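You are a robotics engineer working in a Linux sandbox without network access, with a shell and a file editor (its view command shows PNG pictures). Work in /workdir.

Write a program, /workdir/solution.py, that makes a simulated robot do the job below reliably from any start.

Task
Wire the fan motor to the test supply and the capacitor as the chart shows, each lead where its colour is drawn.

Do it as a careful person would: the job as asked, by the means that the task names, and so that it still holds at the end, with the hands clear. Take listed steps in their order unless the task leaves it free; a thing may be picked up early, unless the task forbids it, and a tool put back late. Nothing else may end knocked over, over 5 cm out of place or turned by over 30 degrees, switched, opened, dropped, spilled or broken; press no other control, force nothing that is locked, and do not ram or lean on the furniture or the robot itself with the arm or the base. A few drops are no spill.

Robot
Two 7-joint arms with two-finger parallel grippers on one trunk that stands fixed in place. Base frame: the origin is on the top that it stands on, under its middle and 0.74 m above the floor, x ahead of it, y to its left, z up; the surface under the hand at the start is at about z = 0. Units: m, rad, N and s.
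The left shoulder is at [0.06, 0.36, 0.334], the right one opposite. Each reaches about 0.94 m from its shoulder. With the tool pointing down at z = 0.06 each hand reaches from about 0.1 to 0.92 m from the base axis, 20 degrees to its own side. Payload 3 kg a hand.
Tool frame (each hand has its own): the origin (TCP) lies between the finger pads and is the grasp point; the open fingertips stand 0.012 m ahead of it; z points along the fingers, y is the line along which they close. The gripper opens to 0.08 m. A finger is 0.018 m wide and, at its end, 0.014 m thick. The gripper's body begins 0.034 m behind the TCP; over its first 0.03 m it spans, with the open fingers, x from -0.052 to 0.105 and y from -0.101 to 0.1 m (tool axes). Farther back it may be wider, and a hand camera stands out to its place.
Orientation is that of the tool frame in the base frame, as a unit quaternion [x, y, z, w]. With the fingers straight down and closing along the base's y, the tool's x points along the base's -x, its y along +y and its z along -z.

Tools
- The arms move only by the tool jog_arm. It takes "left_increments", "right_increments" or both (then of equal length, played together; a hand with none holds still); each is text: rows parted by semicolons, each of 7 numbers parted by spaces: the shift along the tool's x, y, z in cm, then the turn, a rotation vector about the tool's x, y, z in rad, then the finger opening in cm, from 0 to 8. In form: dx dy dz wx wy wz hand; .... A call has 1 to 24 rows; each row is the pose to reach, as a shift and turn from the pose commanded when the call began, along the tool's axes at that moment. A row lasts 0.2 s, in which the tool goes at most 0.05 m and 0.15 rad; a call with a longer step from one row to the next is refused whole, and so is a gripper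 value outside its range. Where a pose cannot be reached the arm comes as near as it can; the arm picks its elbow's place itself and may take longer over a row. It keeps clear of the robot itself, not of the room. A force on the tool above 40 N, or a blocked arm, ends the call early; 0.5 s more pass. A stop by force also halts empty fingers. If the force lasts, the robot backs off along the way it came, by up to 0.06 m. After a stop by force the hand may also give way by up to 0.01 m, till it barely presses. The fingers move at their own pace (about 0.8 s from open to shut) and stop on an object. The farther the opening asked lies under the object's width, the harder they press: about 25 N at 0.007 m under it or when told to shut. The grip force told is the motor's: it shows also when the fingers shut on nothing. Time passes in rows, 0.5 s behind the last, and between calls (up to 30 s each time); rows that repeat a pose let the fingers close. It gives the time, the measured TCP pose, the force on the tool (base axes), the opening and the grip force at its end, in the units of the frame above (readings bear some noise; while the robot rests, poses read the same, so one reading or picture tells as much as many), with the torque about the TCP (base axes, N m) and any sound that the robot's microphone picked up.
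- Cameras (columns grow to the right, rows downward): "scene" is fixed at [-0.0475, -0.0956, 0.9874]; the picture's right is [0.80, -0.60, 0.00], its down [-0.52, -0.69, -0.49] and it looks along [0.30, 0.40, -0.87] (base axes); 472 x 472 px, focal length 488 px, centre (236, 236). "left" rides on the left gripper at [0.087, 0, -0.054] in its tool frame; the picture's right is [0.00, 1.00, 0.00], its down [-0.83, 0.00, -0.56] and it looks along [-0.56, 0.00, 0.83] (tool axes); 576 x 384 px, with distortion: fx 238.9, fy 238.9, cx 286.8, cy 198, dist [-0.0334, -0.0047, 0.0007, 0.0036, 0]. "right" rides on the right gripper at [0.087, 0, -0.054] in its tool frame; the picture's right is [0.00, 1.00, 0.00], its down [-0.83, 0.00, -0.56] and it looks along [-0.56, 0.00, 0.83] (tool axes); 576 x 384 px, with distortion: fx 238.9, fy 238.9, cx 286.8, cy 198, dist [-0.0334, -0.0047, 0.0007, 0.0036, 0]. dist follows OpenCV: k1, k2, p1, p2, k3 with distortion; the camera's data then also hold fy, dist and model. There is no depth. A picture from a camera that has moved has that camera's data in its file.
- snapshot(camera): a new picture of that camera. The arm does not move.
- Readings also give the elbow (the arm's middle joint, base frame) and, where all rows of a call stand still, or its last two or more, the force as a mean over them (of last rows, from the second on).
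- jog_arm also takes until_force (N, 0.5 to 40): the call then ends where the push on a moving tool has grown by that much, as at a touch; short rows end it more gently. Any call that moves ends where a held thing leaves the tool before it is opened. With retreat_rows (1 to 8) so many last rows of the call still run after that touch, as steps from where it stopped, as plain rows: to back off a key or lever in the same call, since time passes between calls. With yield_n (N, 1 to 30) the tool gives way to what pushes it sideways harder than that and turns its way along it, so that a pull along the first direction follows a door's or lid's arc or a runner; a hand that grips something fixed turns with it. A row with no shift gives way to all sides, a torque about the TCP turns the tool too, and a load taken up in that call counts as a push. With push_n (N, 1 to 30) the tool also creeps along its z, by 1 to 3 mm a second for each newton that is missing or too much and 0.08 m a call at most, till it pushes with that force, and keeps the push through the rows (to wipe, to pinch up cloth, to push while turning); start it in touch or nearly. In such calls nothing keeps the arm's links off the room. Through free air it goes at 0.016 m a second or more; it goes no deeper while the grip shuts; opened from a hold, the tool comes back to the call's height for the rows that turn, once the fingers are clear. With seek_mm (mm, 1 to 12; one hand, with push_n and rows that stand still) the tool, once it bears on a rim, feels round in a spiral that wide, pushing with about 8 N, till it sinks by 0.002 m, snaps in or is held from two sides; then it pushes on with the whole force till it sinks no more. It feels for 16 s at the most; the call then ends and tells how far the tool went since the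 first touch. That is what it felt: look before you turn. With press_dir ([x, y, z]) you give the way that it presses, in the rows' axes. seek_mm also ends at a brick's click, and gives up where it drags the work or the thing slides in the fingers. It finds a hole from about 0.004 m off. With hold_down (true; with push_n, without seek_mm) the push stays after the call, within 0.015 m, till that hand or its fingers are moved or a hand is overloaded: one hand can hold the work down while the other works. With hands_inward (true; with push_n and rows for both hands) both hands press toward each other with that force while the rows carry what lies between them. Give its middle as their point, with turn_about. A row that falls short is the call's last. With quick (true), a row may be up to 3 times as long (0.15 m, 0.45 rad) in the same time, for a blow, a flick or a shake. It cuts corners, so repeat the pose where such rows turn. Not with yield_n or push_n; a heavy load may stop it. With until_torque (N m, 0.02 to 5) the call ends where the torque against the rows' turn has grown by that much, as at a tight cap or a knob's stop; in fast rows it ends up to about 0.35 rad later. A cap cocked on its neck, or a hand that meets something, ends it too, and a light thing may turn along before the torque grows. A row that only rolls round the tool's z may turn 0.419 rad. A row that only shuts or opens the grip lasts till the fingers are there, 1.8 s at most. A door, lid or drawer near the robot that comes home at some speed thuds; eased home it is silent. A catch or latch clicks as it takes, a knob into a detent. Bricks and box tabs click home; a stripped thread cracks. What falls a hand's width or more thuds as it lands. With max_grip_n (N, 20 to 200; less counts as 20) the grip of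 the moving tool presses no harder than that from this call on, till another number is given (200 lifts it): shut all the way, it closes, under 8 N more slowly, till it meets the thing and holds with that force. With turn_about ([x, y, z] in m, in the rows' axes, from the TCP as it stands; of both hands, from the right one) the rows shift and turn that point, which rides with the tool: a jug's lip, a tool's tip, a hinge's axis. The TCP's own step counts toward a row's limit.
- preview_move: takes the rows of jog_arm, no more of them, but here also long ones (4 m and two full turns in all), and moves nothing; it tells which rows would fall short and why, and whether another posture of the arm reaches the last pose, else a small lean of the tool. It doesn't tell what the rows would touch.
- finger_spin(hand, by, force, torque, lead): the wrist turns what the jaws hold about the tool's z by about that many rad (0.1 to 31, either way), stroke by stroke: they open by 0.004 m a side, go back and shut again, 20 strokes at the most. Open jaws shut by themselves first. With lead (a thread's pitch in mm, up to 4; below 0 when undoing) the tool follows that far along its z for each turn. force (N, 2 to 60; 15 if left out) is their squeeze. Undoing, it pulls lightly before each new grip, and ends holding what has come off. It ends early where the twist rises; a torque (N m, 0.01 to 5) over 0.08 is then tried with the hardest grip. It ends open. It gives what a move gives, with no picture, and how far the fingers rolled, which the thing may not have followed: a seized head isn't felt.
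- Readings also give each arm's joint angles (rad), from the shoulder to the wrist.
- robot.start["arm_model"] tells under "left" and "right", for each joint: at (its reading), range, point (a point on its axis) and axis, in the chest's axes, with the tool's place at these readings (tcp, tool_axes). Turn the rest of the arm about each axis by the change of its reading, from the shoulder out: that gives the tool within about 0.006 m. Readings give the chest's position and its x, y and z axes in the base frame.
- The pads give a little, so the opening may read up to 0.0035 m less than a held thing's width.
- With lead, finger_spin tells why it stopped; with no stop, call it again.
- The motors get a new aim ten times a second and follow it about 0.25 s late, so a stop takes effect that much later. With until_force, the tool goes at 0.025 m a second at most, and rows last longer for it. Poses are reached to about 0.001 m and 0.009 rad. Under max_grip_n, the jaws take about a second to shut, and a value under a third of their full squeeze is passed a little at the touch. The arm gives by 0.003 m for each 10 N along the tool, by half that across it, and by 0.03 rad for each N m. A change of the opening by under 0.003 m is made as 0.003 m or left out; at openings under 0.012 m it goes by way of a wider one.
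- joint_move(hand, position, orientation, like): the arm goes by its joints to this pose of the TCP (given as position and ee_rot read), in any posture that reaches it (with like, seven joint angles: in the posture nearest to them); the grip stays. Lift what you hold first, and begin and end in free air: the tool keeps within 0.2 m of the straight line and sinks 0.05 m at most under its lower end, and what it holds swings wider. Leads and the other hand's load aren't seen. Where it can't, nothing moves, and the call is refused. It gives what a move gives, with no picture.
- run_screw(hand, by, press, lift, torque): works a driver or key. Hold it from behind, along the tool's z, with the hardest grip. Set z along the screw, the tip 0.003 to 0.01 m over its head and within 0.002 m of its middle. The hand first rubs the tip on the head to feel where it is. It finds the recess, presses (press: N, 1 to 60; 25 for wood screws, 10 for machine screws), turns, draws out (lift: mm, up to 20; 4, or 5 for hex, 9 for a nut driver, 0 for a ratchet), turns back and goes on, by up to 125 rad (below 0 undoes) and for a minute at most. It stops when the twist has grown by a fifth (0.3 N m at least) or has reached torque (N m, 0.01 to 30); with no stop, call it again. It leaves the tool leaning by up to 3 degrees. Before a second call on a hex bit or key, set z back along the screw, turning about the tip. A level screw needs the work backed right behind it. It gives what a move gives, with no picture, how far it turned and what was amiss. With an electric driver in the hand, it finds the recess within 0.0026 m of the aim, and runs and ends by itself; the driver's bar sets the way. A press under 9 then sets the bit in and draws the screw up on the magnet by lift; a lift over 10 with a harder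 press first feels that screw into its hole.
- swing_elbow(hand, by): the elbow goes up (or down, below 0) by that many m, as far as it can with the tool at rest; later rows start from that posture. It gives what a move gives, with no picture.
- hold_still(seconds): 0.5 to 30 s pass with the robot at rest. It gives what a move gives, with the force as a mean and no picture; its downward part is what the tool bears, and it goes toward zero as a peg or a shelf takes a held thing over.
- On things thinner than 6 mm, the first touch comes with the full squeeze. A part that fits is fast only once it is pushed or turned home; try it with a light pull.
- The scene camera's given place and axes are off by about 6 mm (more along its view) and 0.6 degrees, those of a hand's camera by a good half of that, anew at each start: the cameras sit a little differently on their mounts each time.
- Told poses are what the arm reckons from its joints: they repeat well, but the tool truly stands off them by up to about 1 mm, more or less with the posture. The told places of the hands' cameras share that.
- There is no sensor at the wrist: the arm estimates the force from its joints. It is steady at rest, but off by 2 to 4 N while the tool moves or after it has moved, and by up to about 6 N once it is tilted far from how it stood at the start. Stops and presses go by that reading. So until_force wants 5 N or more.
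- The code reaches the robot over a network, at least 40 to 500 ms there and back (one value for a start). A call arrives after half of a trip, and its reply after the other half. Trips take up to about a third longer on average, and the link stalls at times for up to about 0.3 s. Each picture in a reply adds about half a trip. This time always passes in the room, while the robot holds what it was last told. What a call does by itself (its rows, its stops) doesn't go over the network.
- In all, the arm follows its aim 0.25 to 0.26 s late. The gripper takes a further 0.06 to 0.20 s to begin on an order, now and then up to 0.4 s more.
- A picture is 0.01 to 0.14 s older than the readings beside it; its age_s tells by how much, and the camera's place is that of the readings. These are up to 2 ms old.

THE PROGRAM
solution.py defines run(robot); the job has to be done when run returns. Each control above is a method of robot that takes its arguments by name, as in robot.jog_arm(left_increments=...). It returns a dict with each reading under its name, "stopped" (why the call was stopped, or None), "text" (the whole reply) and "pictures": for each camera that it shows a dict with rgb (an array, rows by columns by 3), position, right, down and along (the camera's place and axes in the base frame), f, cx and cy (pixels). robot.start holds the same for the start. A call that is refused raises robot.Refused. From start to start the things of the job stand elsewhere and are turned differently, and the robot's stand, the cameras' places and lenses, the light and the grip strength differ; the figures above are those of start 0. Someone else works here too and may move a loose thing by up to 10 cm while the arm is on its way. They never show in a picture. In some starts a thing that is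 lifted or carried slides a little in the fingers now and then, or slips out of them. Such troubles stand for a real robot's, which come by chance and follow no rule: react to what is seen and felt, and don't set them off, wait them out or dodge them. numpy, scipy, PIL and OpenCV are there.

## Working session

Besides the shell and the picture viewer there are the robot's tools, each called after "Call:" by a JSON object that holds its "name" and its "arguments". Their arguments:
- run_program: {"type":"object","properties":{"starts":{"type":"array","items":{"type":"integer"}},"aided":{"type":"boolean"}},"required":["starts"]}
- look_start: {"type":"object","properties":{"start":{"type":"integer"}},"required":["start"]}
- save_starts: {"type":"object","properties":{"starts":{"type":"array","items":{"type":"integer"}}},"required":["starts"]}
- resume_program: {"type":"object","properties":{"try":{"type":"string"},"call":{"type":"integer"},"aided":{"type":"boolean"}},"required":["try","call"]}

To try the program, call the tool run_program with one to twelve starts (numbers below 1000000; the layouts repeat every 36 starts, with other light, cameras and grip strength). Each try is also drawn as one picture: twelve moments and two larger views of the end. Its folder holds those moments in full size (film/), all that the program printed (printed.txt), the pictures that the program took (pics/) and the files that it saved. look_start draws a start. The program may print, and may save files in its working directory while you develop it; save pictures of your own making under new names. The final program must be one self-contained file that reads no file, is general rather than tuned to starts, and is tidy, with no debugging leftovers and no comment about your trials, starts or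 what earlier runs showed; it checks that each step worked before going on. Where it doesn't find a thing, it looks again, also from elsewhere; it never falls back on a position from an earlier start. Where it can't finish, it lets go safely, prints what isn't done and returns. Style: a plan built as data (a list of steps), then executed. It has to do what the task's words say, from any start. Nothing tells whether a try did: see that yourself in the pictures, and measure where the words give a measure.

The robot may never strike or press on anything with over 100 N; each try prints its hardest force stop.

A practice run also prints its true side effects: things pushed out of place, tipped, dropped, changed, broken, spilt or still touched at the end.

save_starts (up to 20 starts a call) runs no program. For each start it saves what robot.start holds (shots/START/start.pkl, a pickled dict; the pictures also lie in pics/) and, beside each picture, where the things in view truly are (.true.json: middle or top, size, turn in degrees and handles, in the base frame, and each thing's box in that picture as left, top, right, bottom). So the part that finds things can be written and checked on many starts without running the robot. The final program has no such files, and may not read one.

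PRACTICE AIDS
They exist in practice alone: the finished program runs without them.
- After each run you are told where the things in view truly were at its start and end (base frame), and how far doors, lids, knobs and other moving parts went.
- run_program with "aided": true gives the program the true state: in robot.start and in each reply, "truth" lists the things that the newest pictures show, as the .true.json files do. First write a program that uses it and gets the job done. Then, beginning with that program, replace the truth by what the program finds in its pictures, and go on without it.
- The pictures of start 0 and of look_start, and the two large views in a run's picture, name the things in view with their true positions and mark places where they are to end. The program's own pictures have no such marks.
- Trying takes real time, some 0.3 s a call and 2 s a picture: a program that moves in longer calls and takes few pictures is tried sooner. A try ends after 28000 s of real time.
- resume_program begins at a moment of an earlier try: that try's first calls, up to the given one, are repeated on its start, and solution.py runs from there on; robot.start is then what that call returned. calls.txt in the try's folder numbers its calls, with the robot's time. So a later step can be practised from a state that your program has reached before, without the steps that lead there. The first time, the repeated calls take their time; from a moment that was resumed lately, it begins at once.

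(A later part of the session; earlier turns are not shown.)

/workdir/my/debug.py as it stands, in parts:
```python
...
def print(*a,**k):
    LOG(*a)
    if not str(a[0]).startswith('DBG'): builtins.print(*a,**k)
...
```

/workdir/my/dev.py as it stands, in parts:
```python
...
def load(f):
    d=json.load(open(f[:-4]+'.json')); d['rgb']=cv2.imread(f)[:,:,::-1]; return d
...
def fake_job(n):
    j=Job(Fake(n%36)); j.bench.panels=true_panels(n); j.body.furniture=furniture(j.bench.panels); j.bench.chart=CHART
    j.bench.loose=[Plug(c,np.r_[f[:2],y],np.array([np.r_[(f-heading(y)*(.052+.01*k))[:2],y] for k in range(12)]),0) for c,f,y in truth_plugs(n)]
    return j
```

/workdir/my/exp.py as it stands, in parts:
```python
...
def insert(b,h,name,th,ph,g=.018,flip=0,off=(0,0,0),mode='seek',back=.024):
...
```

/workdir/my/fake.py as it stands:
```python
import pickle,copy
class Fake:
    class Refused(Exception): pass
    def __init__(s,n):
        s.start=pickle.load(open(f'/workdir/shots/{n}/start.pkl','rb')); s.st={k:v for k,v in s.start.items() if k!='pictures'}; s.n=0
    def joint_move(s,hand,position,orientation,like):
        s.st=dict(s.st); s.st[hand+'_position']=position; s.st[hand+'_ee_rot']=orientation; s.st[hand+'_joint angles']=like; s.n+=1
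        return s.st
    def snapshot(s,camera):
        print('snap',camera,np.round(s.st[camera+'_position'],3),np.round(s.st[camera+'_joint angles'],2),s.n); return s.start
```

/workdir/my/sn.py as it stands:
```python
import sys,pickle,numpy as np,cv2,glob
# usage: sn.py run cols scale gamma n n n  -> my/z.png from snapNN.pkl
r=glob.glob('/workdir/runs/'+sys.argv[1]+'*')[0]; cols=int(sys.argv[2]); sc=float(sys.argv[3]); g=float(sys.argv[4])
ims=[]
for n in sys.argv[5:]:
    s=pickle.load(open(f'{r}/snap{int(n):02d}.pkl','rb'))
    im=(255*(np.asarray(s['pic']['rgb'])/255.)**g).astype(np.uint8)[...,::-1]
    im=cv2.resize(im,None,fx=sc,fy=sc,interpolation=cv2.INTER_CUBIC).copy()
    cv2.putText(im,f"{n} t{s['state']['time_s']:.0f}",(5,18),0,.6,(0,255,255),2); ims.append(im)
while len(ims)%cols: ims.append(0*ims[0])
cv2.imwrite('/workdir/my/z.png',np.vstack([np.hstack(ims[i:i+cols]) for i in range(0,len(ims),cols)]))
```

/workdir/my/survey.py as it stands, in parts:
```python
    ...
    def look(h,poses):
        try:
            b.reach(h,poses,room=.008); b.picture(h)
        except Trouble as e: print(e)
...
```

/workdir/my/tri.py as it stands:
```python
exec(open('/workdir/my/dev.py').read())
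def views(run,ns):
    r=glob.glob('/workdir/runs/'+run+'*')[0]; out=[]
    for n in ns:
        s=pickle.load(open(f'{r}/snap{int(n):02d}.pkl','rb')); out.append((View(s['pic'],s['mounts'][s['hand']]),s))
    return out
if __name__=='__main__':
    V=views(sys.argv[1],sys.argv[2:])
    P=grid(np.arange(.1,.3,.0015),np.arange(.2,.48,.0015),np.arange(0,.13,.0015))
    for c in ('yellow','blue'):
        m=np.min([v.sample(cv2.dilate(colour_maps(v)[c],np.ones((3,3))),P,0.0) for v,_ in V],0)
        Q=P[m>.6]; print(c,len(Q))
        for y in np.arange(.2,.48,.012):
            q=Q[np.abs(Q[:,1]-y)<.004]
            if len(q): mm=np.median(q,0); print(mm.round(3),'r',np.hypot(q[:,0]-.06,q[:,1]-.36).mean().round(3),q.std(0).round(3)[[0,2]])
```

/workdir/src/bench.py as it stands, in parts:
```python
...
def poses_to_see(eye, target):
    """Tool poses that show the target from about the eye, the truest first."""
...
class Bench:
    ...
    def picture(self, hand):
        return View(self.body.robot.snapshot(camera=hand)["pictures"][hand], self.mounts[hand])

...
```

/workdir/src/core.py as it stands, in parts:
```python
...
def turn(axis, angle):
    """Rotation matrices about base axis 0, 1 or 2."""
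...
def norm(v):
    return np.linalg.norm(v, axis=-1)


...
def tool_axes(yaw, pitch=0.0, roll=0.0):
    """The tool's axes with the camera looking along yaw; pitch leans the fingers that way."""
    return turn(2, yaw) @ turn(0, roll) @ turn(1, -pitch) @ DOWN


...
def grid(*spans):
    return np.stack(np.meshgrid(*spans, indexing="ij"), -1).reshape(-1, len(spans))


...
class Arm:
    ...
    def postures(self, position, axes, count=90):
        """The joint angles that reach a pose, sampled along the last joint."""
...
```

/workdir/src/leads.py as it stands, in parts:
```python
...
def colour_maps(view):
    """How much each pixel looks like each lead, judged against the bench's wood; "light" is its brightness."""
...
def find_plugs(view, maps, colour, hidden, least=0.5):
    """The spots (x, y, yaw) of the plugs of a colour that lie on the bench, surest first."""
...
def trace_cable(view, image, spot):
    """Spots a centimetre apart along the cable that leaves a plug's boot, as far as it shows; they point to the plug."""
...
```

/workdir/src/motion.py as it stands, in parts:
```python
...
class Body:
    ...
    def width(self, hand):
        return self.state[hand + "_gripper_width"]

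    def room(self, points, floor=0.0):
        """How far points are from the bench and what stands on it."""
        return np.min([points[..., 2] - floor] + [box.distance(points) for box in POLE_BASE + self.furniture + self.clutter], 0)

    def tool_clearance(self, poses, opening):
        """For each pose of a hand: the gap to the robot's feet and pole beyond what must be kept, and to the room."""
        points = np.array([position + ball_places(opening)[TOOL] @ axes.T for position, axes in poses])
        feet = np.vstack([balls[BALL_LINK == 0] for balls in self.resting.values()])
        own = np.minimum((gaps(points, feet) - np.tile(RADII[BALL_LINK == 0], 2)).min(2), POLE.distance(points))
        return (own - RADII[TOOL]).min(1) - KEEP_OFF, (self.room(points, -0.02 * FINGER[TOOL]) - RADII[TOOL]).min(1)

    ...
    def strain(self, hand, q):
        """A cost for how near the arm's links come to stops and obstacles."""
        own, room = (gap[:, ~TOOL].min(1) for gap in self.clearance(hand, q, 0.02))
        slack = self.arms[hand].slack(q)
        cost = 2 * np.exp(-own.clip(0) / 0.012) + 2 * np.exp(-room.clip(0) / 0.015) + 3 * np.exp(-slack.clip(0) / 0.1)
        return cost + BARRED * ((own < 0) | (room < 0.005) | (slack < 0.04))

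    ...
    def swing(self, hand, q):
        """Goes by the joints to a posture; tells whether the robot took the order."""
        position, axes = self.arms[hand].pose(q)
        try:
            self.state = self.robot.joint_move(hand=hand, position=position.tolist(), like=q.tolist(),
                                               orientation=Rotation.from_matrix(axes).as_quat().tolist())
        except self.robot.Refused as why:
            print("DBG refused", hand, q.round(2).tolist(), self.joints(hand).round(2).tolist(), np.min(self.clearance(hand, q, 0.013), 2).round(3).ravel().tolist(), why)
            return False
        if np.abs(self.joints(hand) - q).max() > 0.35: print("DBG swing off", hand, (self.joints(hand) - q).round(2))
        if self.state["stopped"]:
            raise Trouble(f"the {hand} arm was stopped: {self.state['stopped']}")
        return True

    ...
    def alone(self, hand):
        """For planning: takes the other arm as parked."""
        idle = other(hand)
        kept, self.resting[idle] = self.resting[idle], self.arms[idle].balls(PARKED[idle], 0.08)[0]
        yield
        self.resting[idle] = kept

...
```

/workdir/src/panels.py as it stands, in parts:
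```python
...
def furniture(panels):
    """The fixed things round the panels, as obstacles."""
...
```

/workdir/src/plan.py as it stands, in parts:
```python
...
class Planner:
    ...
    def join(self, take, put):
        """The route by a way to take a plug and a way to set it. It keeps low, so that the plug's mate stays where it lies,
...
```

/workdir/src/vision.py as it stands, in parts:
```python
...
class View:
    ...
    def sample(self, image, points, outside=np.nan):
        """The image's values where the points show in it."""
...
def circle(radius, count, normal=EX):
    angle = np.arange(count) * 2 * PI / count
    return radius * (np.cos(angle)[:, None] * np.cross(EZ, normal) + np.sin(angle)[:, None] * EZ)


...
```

View /workdir/my/z.png

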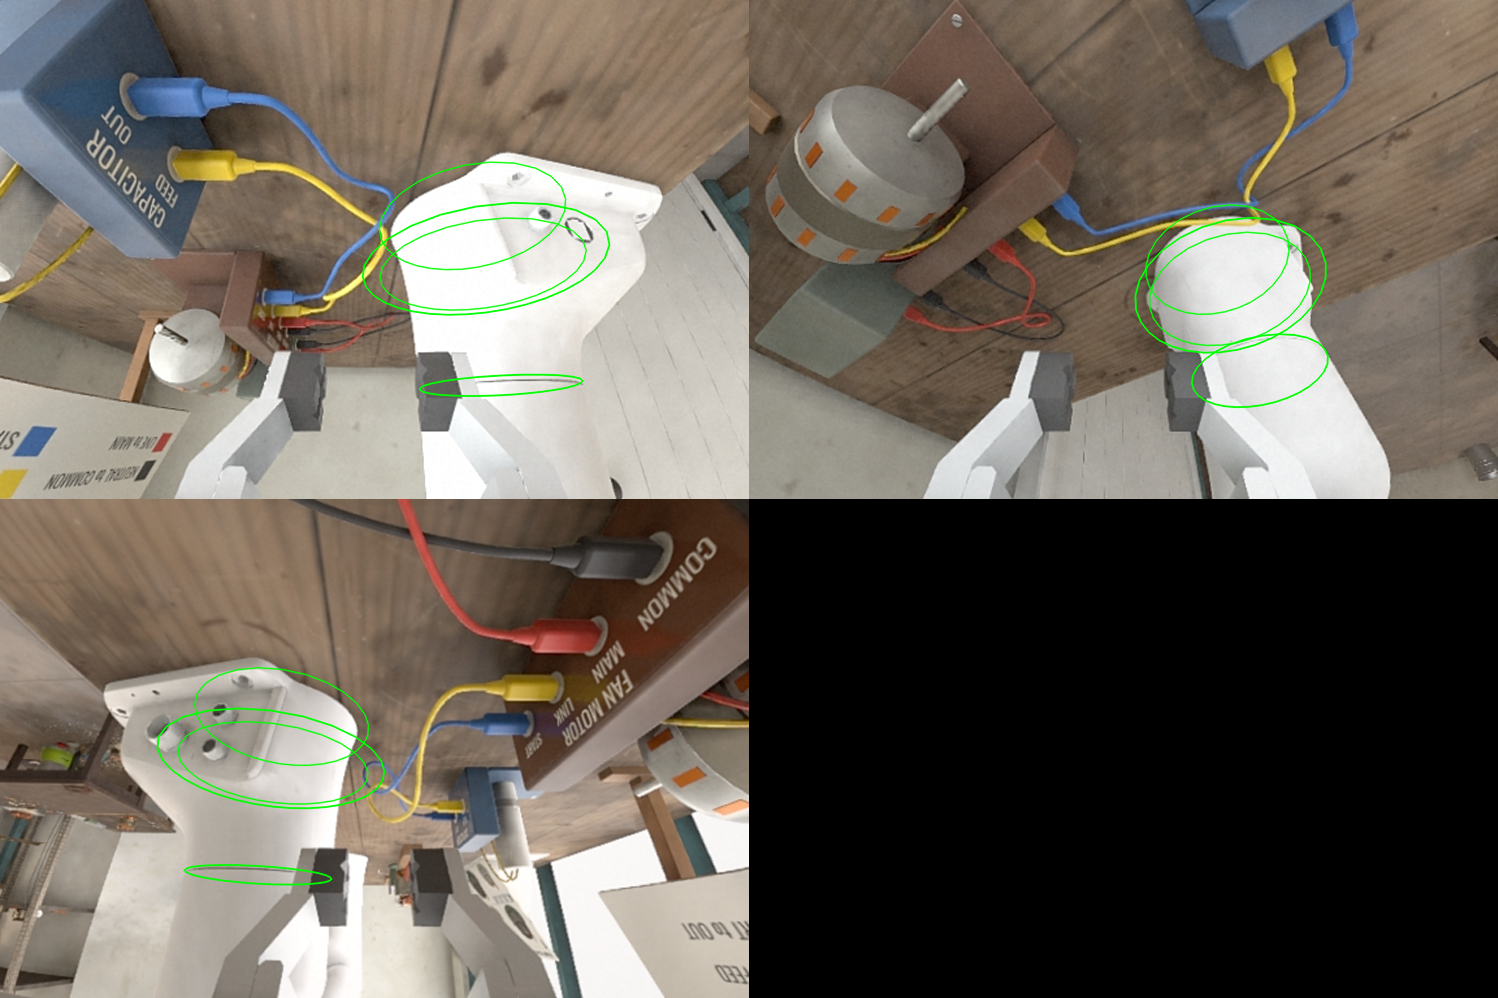

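```bash
cd /workdir; python - <<'E'
import glob,json,numpy as np
R=[]
for f in glob.glob('shots/*/pics/*.true.json')+glob.glob('runs/007*/pics/*.true.json'):
    for t in json.load(open(f))['things']:
        if 'lead' in t['name'] or 'plug' in t['name']:
            for p in t.get('corners',[t['centre']]): R.append((round(float(np.hypot(p[0]-.06,p[1]-.36)),3),f.split('/')[1],t['name'],tuple(p)))
for r in sorted(set(R))[:10]: print(r)
E
cat > my/e_head.py <<'E'
for f in ('src/core','src/motion','src/vision','src/leads','src/panels','src/bench','src/plan','src/task','my/debug'): exec(compile(open(f'/workdir/{f}.py').read(),f,'exec'))
def setup(robot,n,run):
    import json
    st=pickle.load(open(f'/workdir/shots/{n}/start.pkl','rb'))
    for k in ('arm_model','pictures'):
        if not robot.start.get(k): robot.start[k]=st[k]
    job=Job(robot); b,be=job.body,job.bench
    cal=json.load(open(f'/workdir/runs/{run}/cal.json'))
    be.panels=np.array(cal['panels']); be.mounts={h:np.array(m) for h,m in cal['mounts'].items()}; b.furniture=furniture(be.panels)
    be.chart=dict(LIVE='red',MAIN='red',NEUTRAL='black',COMMON='black',LINK='yellow',FEED='yellow',START='blue',OUT='blue')
    b.opening={h:b.width(h) for h in HANDS}
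    return job,b,be
def leads(robot,hand,tag=''):
    for t in robot.snapshot(camera=hand)['truth']:
        if 'lead' in t['name'] and t['name'][0] in 'yb' and 'black' not in t['name']: print(tag,t['name'][:3],t['centre'],'minx',min(t['corners']),'top',t['top_z'])
E
cat > my/t11.py <<'E'
exec(open('/workdir/my/dev.py').read())
j=fake_job(5); b=j.body; b.clutter=[]
for p in ((.183,.344,.078),(.186,.39,.057),(.172,.284,.038),(.2,.34,.04),(.27,.34,.02)):
  for hand in HANDS:
    out=[]
    for yaw in (PI/2,-PI/2):
      for pitch in (-.5,0,.5):
        for roll in (-.8,-.4,0,.4,.8):
            pose=(np.array(p),tool_axes(yaw,pitch,roll)); own,room=b.tool_clearance([pose],.03)
            if own[0]>0.002 and room[0]>0.002:
                with b.alone(hand): q=b.postures(hand,pose)
                if len(q): out.append((round(yaw,1),pitch,roll,int(own[0]*1000),int(room[0]*1000)))
    print(p,hand,out)
E
OMP_NUM_THREADS=1 python my/t11.py
```

```text
(0.128, '29', 'yellow plug', (0.042, 0.233, 0.007))
(0.129, '27', 'yellow plug', (0.057, 0.231, 0.007))
(0.134, '1', 'yellow plug', (0.131, 0.246, 0.007))
(0.139, '10', 'yellow plug', (0.099, 0.227, 0.007))
(0.14, '29', 'yellow plug', (-0.009, 0.238, 0.007))
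(0.145, '19', 'yellow plug', (0.159, 0.254, 0.007))
(0.146, '1', 'yellow plug', (0.088, 0.217, 0.007))
(0.15, '33', 'yellow patch lead', (0.067, 0.21, 0.007))
(0.153, '27', 'yellow patch lead', (0.04, 0.208, 0.007))
(0.154, '16', 'yellow plug', (0.112, 0.215, 0.007))
(0.183, 0.344, 0.078) left []
(0.183, 0.344, 0.078) right []
(0.186, 0.39, 0.057) left []
(0.186, 0.39, 0.057) right []
(0.172, 0.284, 0.038) left []
(0.172, 0.284, 0.038) right []
(0.2, 0.34, 0.04) left []
(0.2, 0.34, 0.04) right []
(0.27, 0.34, 0.02) left []
(0.27, 0.34, 0.02) right []
```

```bash
cd /workdir; cat > my/t11.py <<'E'
exec(open('/workdir/my/dev.py').read())
j=fake_job(5); b=j.body; b.clutter=[]
for p in ((.183,.344,.078),(.168,.36,.06),(.17,.40,.04),(.16,.27,.035),(.175,.34,.03),(.2,.34,.04),(.27,.34,.02)):
  for hand in HANDS:
    out=[]
    for yaw in np.arange(12)*PI/6:
      for pitch in (-.8,-.4,0,.4,.8):
        for roll in (-.8,-.4,0,.4,.8):
            pose=(np.array(p),tool_axes(yaw,pitch,roll)); own,room=b.tool_clearance([pose],.0)
            if own[0]>0.00 and room[0]>0.002:
                with b.alone(hand): q=b.postures(hand,pose)
                if len(q): out.append((round(float(b.strain(hand,q).min()),1),int(round(np.degrees(yaw))),pitch,roll,int(own[0]*1000),int(room[0]*1000)))
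    print(p,hand,len(out),sorted(out)[:6])
E
OMP_NUM_THREADS=1 python my/t11.py
```

```text
(0.183, 0.344, 0.078) left 7 [(1.5, 300, -0.4, -0.8, 5, 9), (1.8, 150, 0.8, -0.8, 7, 5), (1.9, 30, -0.8, 0, 4, 10), (2.0, 0, -0.8, 0, 3, 26), (2.1, 180, 0.8, 0, 8, 26), (2.3, 180, 0.4, -0.8, 1, 19)]
(0.183, 0.344, 0.078) right 7 [(0.2, 0, -0.8, 0, 3, 26), (0.2, 180, 0.8, 0, 8, 26), (0.3, 150, 0.8, 0, 6, 2), (0.3, 180, 0.4, -0.8, 1, 19), (0.3, 330, -0.8, 0, 2, 10), (0.4, 150, 0.8, -0.4, 7, 9)]
(0.168, 0.36, 0.06) left 0 []
(0.168, 0.36, 0.06) right 0 []
(0.17, 0.4, 0.04) left 0 []
(0.17, 0.4, 0.04) right 0 []
(0.16, 0.27, 0.035) left 0 []
(0.16, 0.27, 0.035) right 1 [(0.2, 0, -0.4, 0.4, 3, 23)]
(0.175, 0.34, 0.03) left 0 []
(0.175, 0.34, 0.03) right 0 []
(0.2, 0.34, 0.04) left 1 [(1.1, 180, 0.4, 0, 6, 14)]
(0.2, 0.34, 0.04) right 2 [(0.4, 180, 0.4, -0.4, 10, 2), (0.6, 180, 0.4, 0, 6, 14)]
(0.27, 0.34, 0.02) left 4 [(0.3, 240, 0, 0, 14, 10), (0.3, 300, 0, 0, 25, 5), (0.4, 120, 0, 0, 25, 3), (0.5, 60, 0, 0, 14, 12)]
(0.27, 0.34, 0.02) right 4 [(0.2, 60, 0, 0, 14, 12), (0.2, 120, 0, 0, 25, 3), (0.3, 240, 0, 0, 14, 10), (0.9, 300, 0, 0, 25, 5)]
```

```bash
cd /workdir; awk '$2>305 && $2<362' runs/022_start19/calls.txt | tr '\n' ';' | sed 's/jog_arm/j/g;s/joint_move/JM/g;s/snapshot/S/g'; cat > solution.py <<'E'
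exec(open('/workdir/my/e_head.py').read())
def run(robot):
    job,b,be=setup(robot,19,'022_start19')
    print(b.state['text'][:900])
    be.picture('left'); leads(robot,'left')
    b.park=lambda h:None
    for hand,eye,t in (('right',(.14,.1,.2),(.18,.3,.05)),('right',(.3,.06,.25),(.2,.3,.05))):
        v=be.look(hand,poses_to_see(np.array(eye),np.array(t))); print(hand,v is not None)
    r=robot.hold_still(seconds=1); print(r['left_ft_force'],r['left_wrist_torque'])
E
```

```text
123 305.1 s S;124 308.2 s j;125 310.2 s j;126 311.7 s j;127 312.2 s S;128 318.0 s j;129 319.6 s JM;130 324.7 s j;131 326.8 s JM;132 334.7 s j;133 342.8 s j;134 348.7 s j;135 352.4 s j;136 355.0 s j;137 356.7 s j;138 358.8 s j;
```

Call:
{"name": "resume_program", "arguments": {"try": "022_start19", "call": 132, "aided": true}}

```text
start 19: the program ran to its end; ended at 349 s after 8 calls; force stops 0; side effects: rt yellow lead b is still touched; rt yellow lead is still touched; picture: runs/024_start19/film.png
truly, at the start (base frame, m): black patch lead middle [0.201, 0.9, 0.003]; black plug middle [0.175, 0.79, 0.007], turned 180.0 degrees; black plug middle [0.227, 0.789, 0.007], turned 180.0 degrees; red patch lead middle [0.318, 0.888, 0.003]; red plug middle [0.287, 0.778, 0.007], turned 178.0 degrees; red plug middle [0.339, 0.776, 0.007], turned 178.0 degrees; yellow patch lead middle [0.119, 0.148, 0.003]; yellow plug middle [0.159, 0.254, 0.007], turned -34.0 degrees; yellow plug middle [0.202, 0.226, 0.007], turned -34.0 degrees; blue patch lead middle [0.385, -0.01, 0.003]; blue plug middle [0.366, 0.102, 0.007], turned -4.0 degrees; blue plug middle [0.418, 0.098, 0.007], turned -4.0 degrees
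truly, at the end (base frame, m): yellow patch lead middle [0.18, 0.331, 0.081]; yellow plug middle [0.248, 0.245, 0.042], turned -90.0 degrees; yellow plug middle [0.235, 0.401, 0.084], turned -112.0 degrees; blue patch lead middle [0.385, -0.01, 0.003]; blue plug middle [0.366, 0.102, 0.007], turned -4.0 degrees; slot wedge middle [0.246, -0.185, 0.039], turned -90.0 degrees; slot wedge middle [0.246, -0.221, 0.039], turned -90.0 degrees
time_s: 336.6
left_position: [0.2316, 0.4038, 0.0944]
left_ee_rot: [0.192, 0.976, -0.102, -0.021]
left_ft_force: [-0.2, -0.3, 0.4]
left_wrist_torque: [-0.12, -0.32, -0.09]
left_gripper_width: 0.0122
left_grasp_force: 37.0
left_joint angles: [1.415, -0.531, -1.616, 2.871, 2.342, -0.506, -2.953]
left_elbow: [0.116, 0.534, 0.605]
right_position: [0.4944, -0.3603, 0.5955]
right_ee_rot: [0.002, 0.995, 0.0, 0.097]
right_ft_force: [-1.5, 0.8, 0.0]
right_wrist_torque: [-0.06, -0.11, 0.02]
right_gripper_width: 0.0201
right_grasp_force: 0.1
right_joint angles: [0.005, -0.452, -0.003, 1.904, -0.002, 1.494, 0.005]
right_elbow: [-0.0039, -0.361, 0.654]
left joints allow a turn about the tool's z of: [0.175, -0.175]
chest position: [-0.0001, -0.0002, 0.3341]
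chest axes: [[1.0, 0.0, 0.0], [0.0, 1.0, 0.0], [0.0, 0.0, 1.0]]
head pan, tilt: [0.625, 1.114]
 yel [0.179, 0.33, 0.081] minx [0.183, 0.237, 0.049] top 0.127
 blu [0.385, -0.01, 0.003] minx [0.358, -0.068, 0.002] top 0.007
right True
right True
[0.2, -0.1, -1.3] [-0.17, -0.14, -0.19]
```

```bash
cd /workdir; python my/sn.py 024_start19 2 1.2 .8 1 2 3
```

```text
(no output)
```

View /workdir/my/z.png

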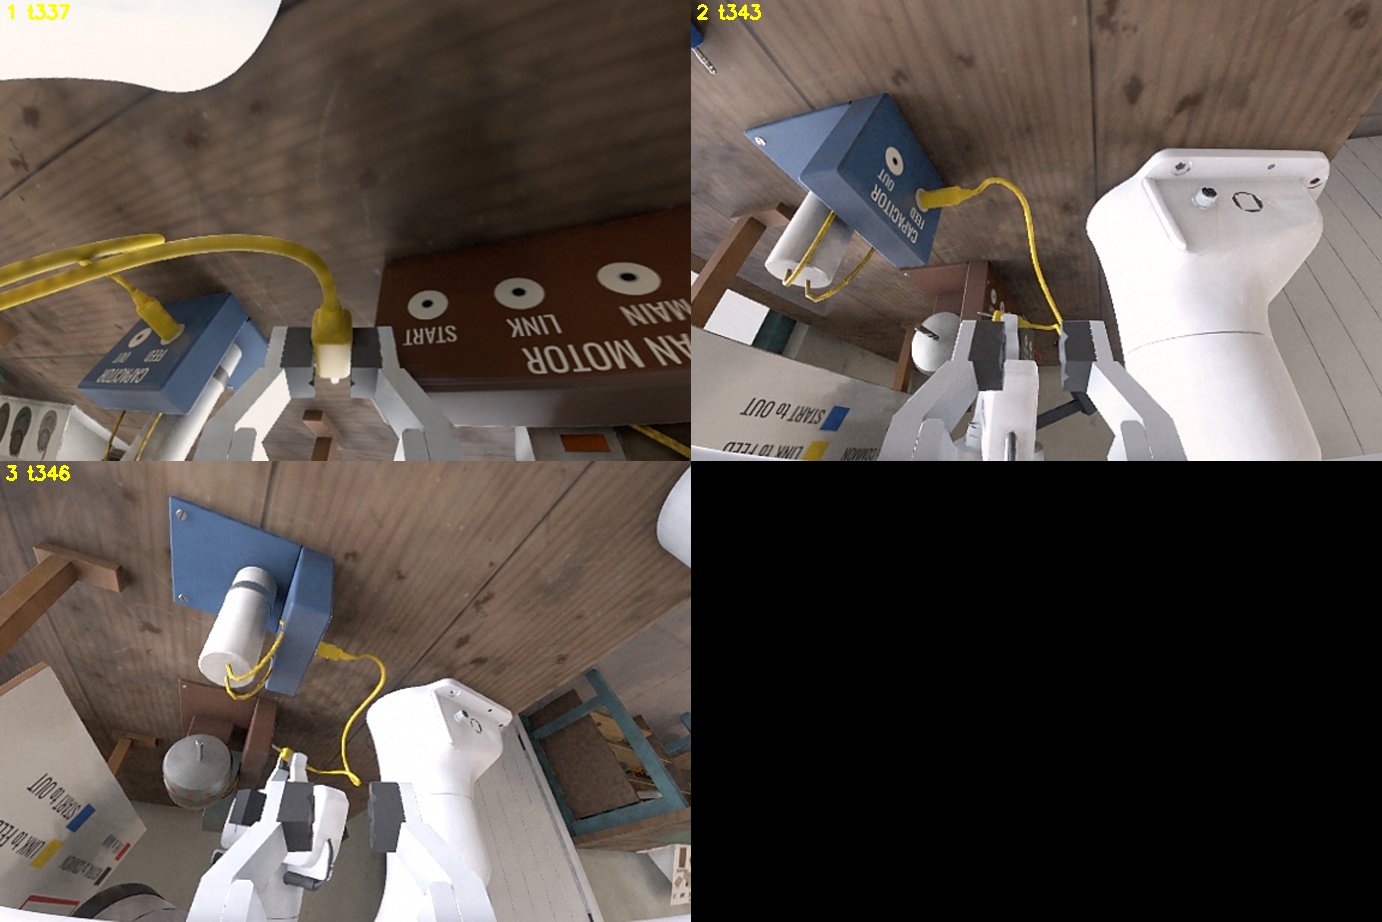

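```bash
cd /workdir; cat > my/t10.py <<'E'
exec(open('/workdir/my/tri.py').read().split("if __name__")[0])
V=views('024_start19',[2,3])
P=grid(np.arange(.1,.25,.001),np.arange(.22,.43,.001),np.arange(0.02,.14,.001))
m=np.min([v.sample(colour_maps(v)['yellow'],P,0.0) for v,_ in V],0); Q=P[m>.7]
for z in np.arange(.04,.135,.008):
    q=Q[np.abs(Q[:,2]-z)<.002]; q=q[q[:,0]<.2]
    if len(q):
        r=np.hypot(q[:,0]-.06,q[:,1]-.36); k=r<r.min()+.006; print(q[k].mean(0).round(3),r[k].mean().round(3),len(q))
E
python my/t10.py; python -c "import mujoco; print(mujoco.__version__)"; grep -n "arm near\|blocked" -r runs/*/log.txt | cut -c1-80 | head; grep -B3 -A3 "blocked" runs/022_start5/log.txt runs/022_start19/log.txt | cut -c1-220; grep -B4 -m1 "held up" runs/022_start5/log.txt | cut -c1-200
```

```text
[0.189 0.24  0.04 ] 0.176 16
[0.181 0.244 0.048] 0.168 203
[0.181 0.303 0.057] 0.134 507
[0.182 0.34  0.064] 0.123 1345
[0.18  0.348 0.072] 0.121 881
[0.177 0.356 0.08 ] 0.118 557
[0.175 0.364 0.088] 0.115 917
[0.171 0.369 0.096] 0.111 1608
[0.169 0.367 0.103] 0.11 1591
[0.17  0.363 0.112] 0.11 1111
[0.169 0.351 0.119] 0.109 980
[0.166 0.339 0.126] 0.108 30
3.10.0
runs/022_start19/log.txt:162:DBG sweep False [-0.31 -0.    0.43 -0.05 -0.14 -0.0
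runs/022_start19/log.txt:181:the left arm was stopped: stopped (left hand): the 
runs/022_start5/log.txt:48:DBG sweep False [-0.3   0.01  0.44 -0.05 -0.12 -0.08 
runs/022_start5/log.txt:89:the left arm was stopped: stopped (left hand): the ar
runs/022_start5/log.txt-DBG sweep True [ 0.03  0.   -0.03  0.    0.01  0.   -0.  ] [0.235 0.108 0.093] None
runs/022_start5/log.txt-DBG sweep True [-0.14 -0.01  0.15 -0.01 -0.05  0.    0.06] [0.203 0.2   0.097] None
runs/022_start5/log.txt-DBG sweep True [-0.33 -0.08  0.4  -0.04 -0.24  0.03  0.31] [0.238 0.31  0.096] None
runs/022_start5/log.txt:DBG sweep False [-0.3   0.01  0.44 -0.05 -0.12 -0.08  0.24] [0.233 0.424 0.102] stopped in row 10 (left hand): the arm was blocked (arm near the robot's body); the commanded pose is now the measur
runs/022_start5/log.txt-the left hand was held up on its way
runs/022_start5/log.txt-DBG sweep True [ 0.08  0.05 -0.11  0.02  0.12 -0.02 -0.15] [0.239 0.31  0.095] None
runs/022_start5/log.txt-DBG sweep True [ 0.41  0.06 -0.45  0.03  0.19 -0.04 -0.23] [0.203 0.199 0.097] None
--
runs/022_start5/log.txt-DBG sweep True [-0.32 -0.11  0.42 -0.04 -0.31  0.04  0.4 ] [0.258 0.332 0.105] None
runs/022_start5/log.txt-DBG sweep False [-0.35 -0.01  0.49 -0.07 -0.17 -0.07  0.3 ] [0.233 0.425 0.102] None
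runs/022_start5/log.txt-DBG swing off left [-0.35 -0.01  0.49 -0.06 -0.17 -0.08  0.31]
runs/022_start5/log.txt:the left arm was stopped: stopped (left hand): the arm was blocked (arm near the robot's body); the commanded pose is now the measured one
runs/022_start5/log.txt-DBG sweep True [ 0.1   0.07 -0.13  0.03  0.15 -0.03 -0.17] [0.238 0.309 0.095] None
runs/022_start5/log.txt-DBG sweep True [ 0.39  0.04 -0.43  0.03  0.15 -0.03 -0.19] [0.19  0.2   0.097] None
runs/022_start5/log.txt-DBG sweep True [ 0.04 -0.   -0.04  0.    0.02  0.   -0.02] [0.195 0.132 0.094] None
--
runs/022_start19/log.txt-DBG sweep True [-0.15 -0.01  0.18 -0.01 -0.07  0.    0.09] [0.204 0.166 0.094] None
runs/022_start19/log.txt-DBG sweep True [-0.29 -0.03  0.32 -0.01 -0.09  0.02  0.13] [0.207 0.249 0.099] None
runs/022_start19/log.txt-DBG sweep True [-0.21 -0.1   0.3  -0.03 -0.26  0.04  0.34] [0.257 0.337 0.105] None
runs/022_start19/log.txt:DBG sweep False [-0.31 -0.    0.43 -0.05 -0.14 -0.06  0.26] [0.232 0.426 0.1  ] stopped in row 8 (left hand): the arm was blocked (arm near the robot's body); the commanded pose is now the measur
runs/022_start19/log.txt-the left hand was held up on its way
runs/022_start19/log.txt-DBG sweep True [ 0.07  0.05 -0.1   0.02  0.11 -0.03 -0.13] [0.239 0.314 0.096] None
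runs/022_start19/log.txt-DBG sweep True [ 0.39  0.05 -0.44  0.03  0.18 -0.02 -0.22] [0.204 0.205 0.096] None
--
runs/022_start19/log.txt-DBG sweep True [-0.41 -0.12  0.52 -0.05 -0.33  0.04  0.43] [0.257 0.334 0.104] None
runs/022_start19/log.txt-DBG sweep False [-0.31 -0.01  0.45 -0.06 -0.17 -0.05  0.3 ] [0.23  0.427 0.098] None
runs/022_start19/log.txt-DBG swing off left [-0.31 -0.01  0.45 -0.06 -0.17 -0.05  0.3 ]
runs/022_start19/log.txt:the left arm was stopped: stopped (left hand): the arm was blocked (arm near the robot's body); the commanded pose is now the measured one
runs/022_start19/log.txt-DBG sweep False [ 0.05 -0.29 -0.8   0.06 -0.13  0.12 -0.55] [0.228 0.428 0.095] stopped in row 1 (left hand): the force on the tool changed by as much as was asked; the commanded pose now lies on
runs/022_start19/log.txt-DBG note 32 
runs/022_start19/log.txt-DBG note 33 blu(0.243,0.415,45)14
DBG sweep True [ 0.03  0.   -0.03  0.    0.01  0.   -0.  ] [0.235 0.108 0.093] None
DBG sweep True [-0.14 -0.01  0.15 -0.01 -0.05  0.    0.06] [0.203 0.2   0.097] None
DBG sweep True [-0.33 -0.08  0.4  -0.04 -0.24  0.03  0.31] [0.238 0.31  0.096] None
DBG sweep False [-0.3   0.01  0.44 -0.05 -0.12 -0.08  0.24] [0.233 0.424 0.102] stopped in row 10 (left hand): the arm was blocked (arm near the robot's body); the commanded pose is now the measured o
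the left hand was held up on its way
```

```bash
cd /workdir
cat > my/t10.py <<'E'
exec(open('/workdir/my/tri.py').read().split("if __name__")[0])
v,s=views('022_start8',[16])[0]; m=colour_maps(v)
for spot,_ in find_plugs(v,m,'black',lambda p:np.zeros(len(p),bool)):
    c=trace_cable(v,m['black'],spot); L=(c[:,:2]-spot[:2])@turn(2,spot[2])[:2,:2]
    print((L*1000).round(0)[:18].astype(int).tolist())
for t in s['truth']:
    if 'bla' in t['name'] or 'red' in t['name']: print({k:v for k,v in t.items() if k!='box'})
for n in (18,):
  for t in views('022_start8',[n])[0][1]['truth']:
    if 'bla' in t['name']: print({k:v for k,v in t.items() if k!='box'})
E
python my/t10.py
```

```text
[[-52, 0], [-62, 0], [-72, 1], [-82, 2], [-92, 3], [-102, 4], [-112, 6], [-122, 6], [-132, 7], [-142, 7], [-152, 6], [-161, 3], [-171, 0], [-179, -5], [-186, -13], [-189, -22], [-190, -32], [-187, -42]]
[[-52, 0], [-62, -1], [-72, -2], [-82, -3], [-92, -4], [-102, -6], [-112, -7], [-121, -9], [-131, -9], [-141, -9], [-151, -9], [-161, -7], [-171, -3], [-180, 1], [-186, 9], [-190, 18], [-191, 28], [-188, 38]]
{'name': 'black patch lead', 'centre': [0.199, 0.724, 0.003], 'corners': [[0.186, 0.639, 0.007], [0.246, 0.768, 0.002], [0.206, 0.787, 0.002], [0.14, 0.662, 0.007]], 'top_z': 0.007}
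{'name': 'black plug', 'centre': [0.127, 0.636, 0.007], 'size': [0.013, 0.013, 0.06], 'yaw': 154.0, 'tilt': 90, 'foot_top_z': [0.0, 0.013]}
{'name': 'black plug', 'centre': [0.173, 0.613, 0.007], 'size': [0.013, 0.013, 0.06], 'yaw': 154.0, 'tilt': 90, 'foot_top_z': [0.0, 0.013]}
{'name': 'red patch lead', 'centre': [0.332, 0.898, 0.003], 'corners': [[0.31, 0.815, 0.007], [0.362, 0.817, 0.007], [0.352, 0.958, 0.002], [0.308, 0.956, 0.002]], 'top_z': 0.007}
{'name': 'red plug', 'centre': [0.311, 0.786, 0.007], 'size': [0.013, 0.013, 0.06], 'yaw': -178.0, 'tilt': 90, 'foot_top_z': [0.0, 0.013]}
{'name': 'red plug', 'centre': [0.363, 0.788, 0.007], 'size': [0.013, 0.013, 0.06], 'yaw': -178.0, 'tilt': 90, 'foot_top_z': [0.0, 0.013]}
{'name': 'black patch lead', 'centre': [0.13, 0.661, 0.014], 'corners': [[0.219, 0.625, 0.043], [0.219, 0.625, 0.043], [0.106, 0.711, 0.002], [0.068, 0.675, 0.005]], 'top_z': 0.043}
{'name': 'black plug', 'centre': [0.248, 0.625, 0.042], 'size': [0.013, 0.013, 0.06], 'yaw': -90.0, 'tilt': 89, 'foot_top_z': [0.034, 0.05]}
{'name': 'black plug', 'centre': [0.177, 0.61, 0.007], 'size': [0.013, 0.013, 0.06], 'yaw': -162.0, 'tilt': 90, 'foot_top_z': [0.0, 0.013]}
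```

```bash
cd /workdir; cat > my/rod.py <<'E'
# my own offline model of one lead (not used by the solution)
import mujoco, numpy as np
from scipy.spatial.transform import Rotation as R
def rest(N):
    a=np.linspace(0,1,50); leg=np.c_[-.115*a,-.008*(3*a*a-2*a**3)]; t=np.linspace(0,np.pi,50)
    P=np.vstack([leg,np.c_[-.115-.034*np.sin(t),.026-.034*np.cos(t)],(leg*[1,-1]+[0,.052])[::-1]])
    s=np.r_[0,np.cumsum(np.linalg.norm(np.diff(P,axis=0),axis=1))]; u=np.linspace(0,s[-1],N+1)
    return np.c_[np.interp(u,s,P[:,0]),np.interp(u,s,P[:,1])]
class Rod:
    """plug A at spot; mate on side (+1: to the left of A's pin). plug frame origin = body front."""
    def __init__(s,spot,side,EI=1.5e-4,tw=2.,N=16,w=.022,mp=.008,yld=9.,off=(0,0),extra=''):
        P=rest(N)*[1,side]; d=np.diff(P,axis=0); l=np.linalg.norm(d,axis=1); ang=np.unwrap(np.arctan2(d[:,1],d[:,0])); s.N=N; s.yld=yld; k=EI/l.mean()
        plug=f'<geom type="box" size=".014 .0065 .0065" pos="-.014 0 0" mass="{mp}"/><geom type="capsule" size=".002" fromto="0 0 0 .016 0 0" mass=".001"/><geom type="capsule" size=".003" fromto="-.028 0 0 -.036 0 0" mass=".0002"/>'
        def J(): return ''.join(f'<joint axis="{a}" stiffness="{kk}" damping="{kk*.05}" armature="2e-6"/>' for a,kk in(('0 0 1',k),('0 1 0',k),('1 0 0',k*tw)))
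        x='';prev=0;pos=-.041
        for i in range(N):
            x+=f'<body name="c{i}" pos="{pos} 0 0" euler="0 0 {ang[i]-prev}">{J()}<geom type="capsule" size=".002" fromto="0 0 0 {l[i]} 0 0" mass="{w*l[i]}"/>'; prev=ang[i]; pos=l[i]
        x+=f'<body name="B" pos="{pos} 0 0" euler="0 0 {-prev}">{J()}<body name="B2" pos=".041 0 0">{plug}</body></body>'+'</body>'*N
        ox,oy=off
        box=lambda x0,x1,y0,y1,h:f'<geom type="box" pos="{(x0+x1)/2+ox} {(y0+y1)/2+oy} {h/2}" size="{(x1-x0)/2} {(y1-y0)/2} {h/2}" contype="2" conaffinity="0"/>'
        xml=f'''<mujoco><compiler angle="radian"/><option timestep=".002" integrator="implicitfast"/><default><geom friction=".6" conaffinity="1" solref=".005 1"/></default><worldbody>
<geom type="plane" size="2 2 1"/><geom type="cylinder" size=".1 .1" pos=".06 .36 .1"/>{extra}
<body name="mA" mocap="true"/><body name="mB" mocap="true"/><body name="mF" mocap="true" pos="1 1 1"><geom type="capsule" size=".008" fromto="0 0 0 0 0 .06"/></body>
<body name="A" pos="{spot[0]} {spot[1]} .0066" euler="0 0 {spot[2]}"><freejoint/>{plug}{x}</body></worldbody>
<equality><weld body1="mA" body2="A" relpose="0 0 0 1 0 0 0" active="false" solref=".006 1"/><weld body1="mB" body2="B2" relpose="0 0 0 1 0 0 0" active="false" solref=".006 1"/></equality></mujoco>'''
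        s.m=mujoco.MjModel.from_xml_string(xml); s.d=mujoco.MjData(s.m); mujoco.mj_forward(s.m,s.d); s.ids=[s.m.body(f'c{i}').id for i in range(N)]+[s.m.body('B').id]
        s.body=[s.m.body('A').id,s.m.body('B2').id]; s.step(.3)
    def step(s,t):
        for _ in range(int(t/.02)):
            mujoco.mj_step(s.m,s.d,10)
            if s.yld<9:
                e=(s.d.qpos[7:]-s.m.qpos_spring[7:]).reshape(-1,3); n=np.linalg.norm(e[:,:2],axis=1,keepdims=True)+1e-9
                s.m.qpos_spring[7:]+=(np.c_[e[:,:2]*np.maximum(n-s.yld,0)/n,0*n]).ravel()
    def pose(s,i): return s.d.xpos[s.body[i]].copy(),s.d.xmat[s.body[i]].reshape(3,3).copy()
    def put(s,i,p,a): s.d.mocap_pos[i]=p; s.d.mocap_quat[i]=R.from_matrix(a).as_quat()[[3,0,1,2]]
    def move(s,i,*poses,v=.12):
        cur=s.pose(i); s.put(i,*cur); s.d.eq_active[i]=1
        for p,a in poses:
            p=np.array(p,float); a=a if np.ndim(a)==2 else R.from_euler('ZYX',a,degrees=True).as_matrix()
            rv=R.from_matrix(cur[1].T@a).as_rotvec(); n=int(max(np.linalg.norm(p-cur[0])/v,np.linalg.norm(rv)/1.2)/.02)+1
            for t in np.arange(1,n+1)/n: s.put(i,cur[0]+(p-cur[0])*t,cur[1]@R.from_rotvec(rv*t).as_matrix()); s.step(.02)
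            cur=(p,a)
    def pts(s): return s.d.xpos[s.ids].copy()
    def minr(s):
        P=s.pts(); P=np.vstack([P,(P[1:]+P[:-1])/2]); return np.hypot(P[:,0]-.06,P[:,1]-.36).min()
def plot(curves,f='/workdir/my/z.png',cols=4,y0=.1,y1=.55):
    import cv2; ims=[]; k=700
    for name,Ps in curves:
        W=int((y1-y0)*k); im=np.full((310,W,3),255,np.uint8)
        T=lambda P:np.c_[(y1-P[:,1])*k,(.33-P[:,0])*k]; S=lambda P:np.c_[(y1-P[:,1])*k,305-P[:,2]*k]
        cv2.circle(im,(int((y1-.36)*k),int(.27*k)),int(.1*k),(200,200,200),1); im[205:]=245
        for j,P in enumerate(Ps):
            for F in (T,S): cv2.polylines(im,[F(np.array(P)).astype(np.int32)],False,[(0,0,0),(0,0,255),(255,0,0),(0,160,0)][j%4],1,cv2.LINE_AA)
        cv2.putText(im,name,(3,12),0,.4,(0,0,0),1); im[:,-1]=im[-1]=0; ims.append(im)
    while len(ims)%cols: ims.append(ims[0]*0+255)
    cv2.imwrite(f,np.vstack([np.hstack(ims[i:i+cols]) for i in range(0,len(ims),cols)]))
E
cat > my/r1.py <<'E'
import sys,time; sys.path.insert(0,'/workdir/my'); from rod import *
Y=[(.219,.245,.042),(.189,.26,.04),(.18,.272,.038),(.172,.284,.038),(.156,.298,.038),(.143,.3,.05),(.151,.308,.07),(.166,.32,.08),(.183,.344,.078),(.187,.38,.063),(.186,.416,.048),(.193,.452,.042),(.201,.466,.04),(.219,.47,.042)]
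out=[]
for EI in (2e-5,6e-5,2e-4):
  for tw in (.7,2,5):
    t=time.time(); r=Rod((.15,.2,0),-1,EI,tw)
    r.move(0,((.2,.245,.042),(0,0,0)),((.26,.245,.042),(0,0,5)))
    r.move(1,((.24,.17,.09),(0,0,0)),((.24,.3,.09),(0,0,0)),((.24,.47,.08),(0,0,0)),((.26,.47,.042),(0,0,-35))); r.step(1)
    print(EI,tw,r.minr().round(3),r.pts().mean(0).round(3),round(time.time()-t,1)); out.append((f'{EI} {tw}',[r.pts(),Y]))
plot(out,cols=3)
E
OMP_NUM_THREADS=1 python my/r1.py
```

```text
2e-05 0.7 0.102 [0.184 0.347 0.024] 0.4
2e-05 2 0.102 [0.184 0.348 0.025] 0.4
2e-05 5 0.102 [0.188 0.347 0.024] 0.4
6e-05 0.7 0.102 [0.177 0.338 0.033] 0.4
6e-05 2 0.102 [0.18  0.343 0.03 ] 0.4
6e-05 5 0.102 [0.19  0.35  0.029] 0.4
0.0002 0.7 0.102 [0.176 0.337 0.042] 0.4
0.0002 2 0.102 [0.18  0.341 0.037] 0.4
0.0002 5 0.102 [0.188 0.344 0.042] 0.4
```

View /workdir/my/z.png

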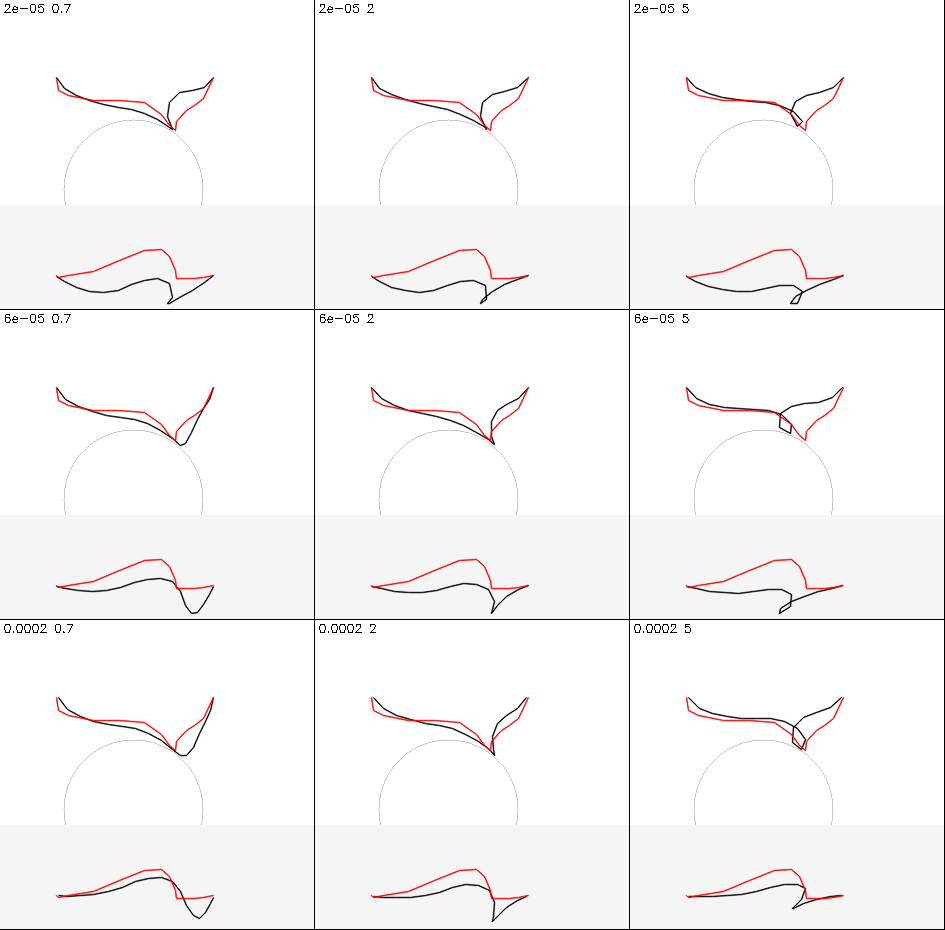

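```bash
cd /workdir; python - <<'E'
s=open('my/rod.py').read()
s=s.replace("def J(): return ''.join(f'<joint axis=\"{a}\" stiffness=\"{kk}\"","def J(f=1): return ''.join(f'<joint axis=\"{a}\" frictionloss=\"{fl*k}\" stiffness=\"{kk*f}\"")
s=s.replace("extra=''):","extra='',end=1,fl=0):").replace('{ang[i]-prev}">{J()}','{ang[i]-prev}">{J(end if i==0 else 1)}').replace('{-prev}">{J()}','{-prev}">{J(end)}')
open('my/rod.py','w').write(s)
E
cat > my/r2.py <<'E'
import sys,time,itertools; sys.path.insert(0,'/workdir/my'); from rod import *
Y=np.array([(.219,.245,.042),(.189,.26,.04),(.18,.272,.038),(.172,.284,.038),(.156,.298,.038),(.143,.3,.05),(.151,.308,.07),(.166,.32,.08),(.183,.344,.078),(.187,.38,.063),(.186,.416,.048),(.193,.452,.042),(.201,.466,.04),(.219,.47,.042)])
B=np.array([(.219,.205,.042),(.198,.21,.039),(.172,.281,.018),(.159,.295,.009),(.157,.308,.047),(.168,.323,.046),(.178,.356,.042),(.184,.389,.04),(.201,.427,.04),(.219,.43,.042)])
def dist(Q,P):
    P=np.vstack([P[:-1]+(P[1:]-P[:-1])*t for t in np.arange(0,1,.1)]+[P[-1:]]); return np.linalg.norm(Q[:,None]-P,axis=2).min(1).mean()
def sims(ry,rb,**k):
    out=[]
    for y0,y1,r0,r1 in ((.245,.47,*ry),(.205,.43,*rb)):
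        r=Rod((.15,.2,0),-1,**k)
        r.move(0,((.2,y0,.042),(0,0,0)),((.26,y0,.042),(0,0,r0)))
        r.move(1,((.24,.15,.09),(0,0,0)),((.24,.3,.09),(0,0,0)),((.26,y1,.08),(0,0,r1)),((.235,y1,.042),(0,0,r1)),((.26,y1,.042),(0,0,r1))); r.step(1); out.append(r.pts())
    r=Rod((.15,.62,0),-1,**k); r.move(0,((.2,.625,.042),(0,0,0)),((.26,.625,.042),(0,0,0))); r.move(1,((.2,.55,.06),(0,0,0)),((.26,.55,.042),(0,0,0))); r.step(1); out.append(r.pts())
    return out
res=[]
for EI,tw,end,yld,sg in itertools.product((1e-4,3e-4,1e-3),(.7,1.5,3),(1,8),(9,.35,.15),(1,-1)):
    y,b,k=sims((0,35*sg),(0,15*sg),EI=EI,tw=tw,end=end,yld=yld)
    e=dist(Y,y)+dist(B,b)+np.linalg.norm(k.mean(0)-[.141,.593,.02])*.5
    res.append((e,f'{EI} {tw} e{end} y{yld} s{sg}',[y,Y,b,B],k.mean(0).round(3)))
res.sort(key=lambda r:r[0])
for r in res[:9]: print(round(r[0],4),r[1],r[3])
plot([r[1:3] for r in res[:8]])
E
OMP_NUM_THREADS=1 python my/r2.py 2>&1 | tail -12
```

```text
0.0207 0.0001 3 e8 y9 s-1 [0.145 0.592 0.023]
0.0212 0.0003 1.5 e8 y9 s1 [0.144 0.588 0.024]
0.0219 0.0001 1.5 e8 y9 s-1 [0.145 0.592 0.023]
0.0227 0.0001 1.5 e8 y9 s1 [0.145 0.592 0.023]
0.0227 0.0003 1.5 e8 y0.35 s-1 [0.144 0.588 0.024]
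0.0229 0.0003 1.5 e1 y9 s-1 [0.144 0.589 0.022]
0.0229 0.0001 0.7 e8 y0.35 s-1 [0.145 0.592 0.022]
0.0235 0.0001 1.5 e1 y9 s-1 [0.145 0.597 0.02 ]
0.0236 0.0003 3 e8 y0.35 s-1 [0.144 0.588 0.024]
```

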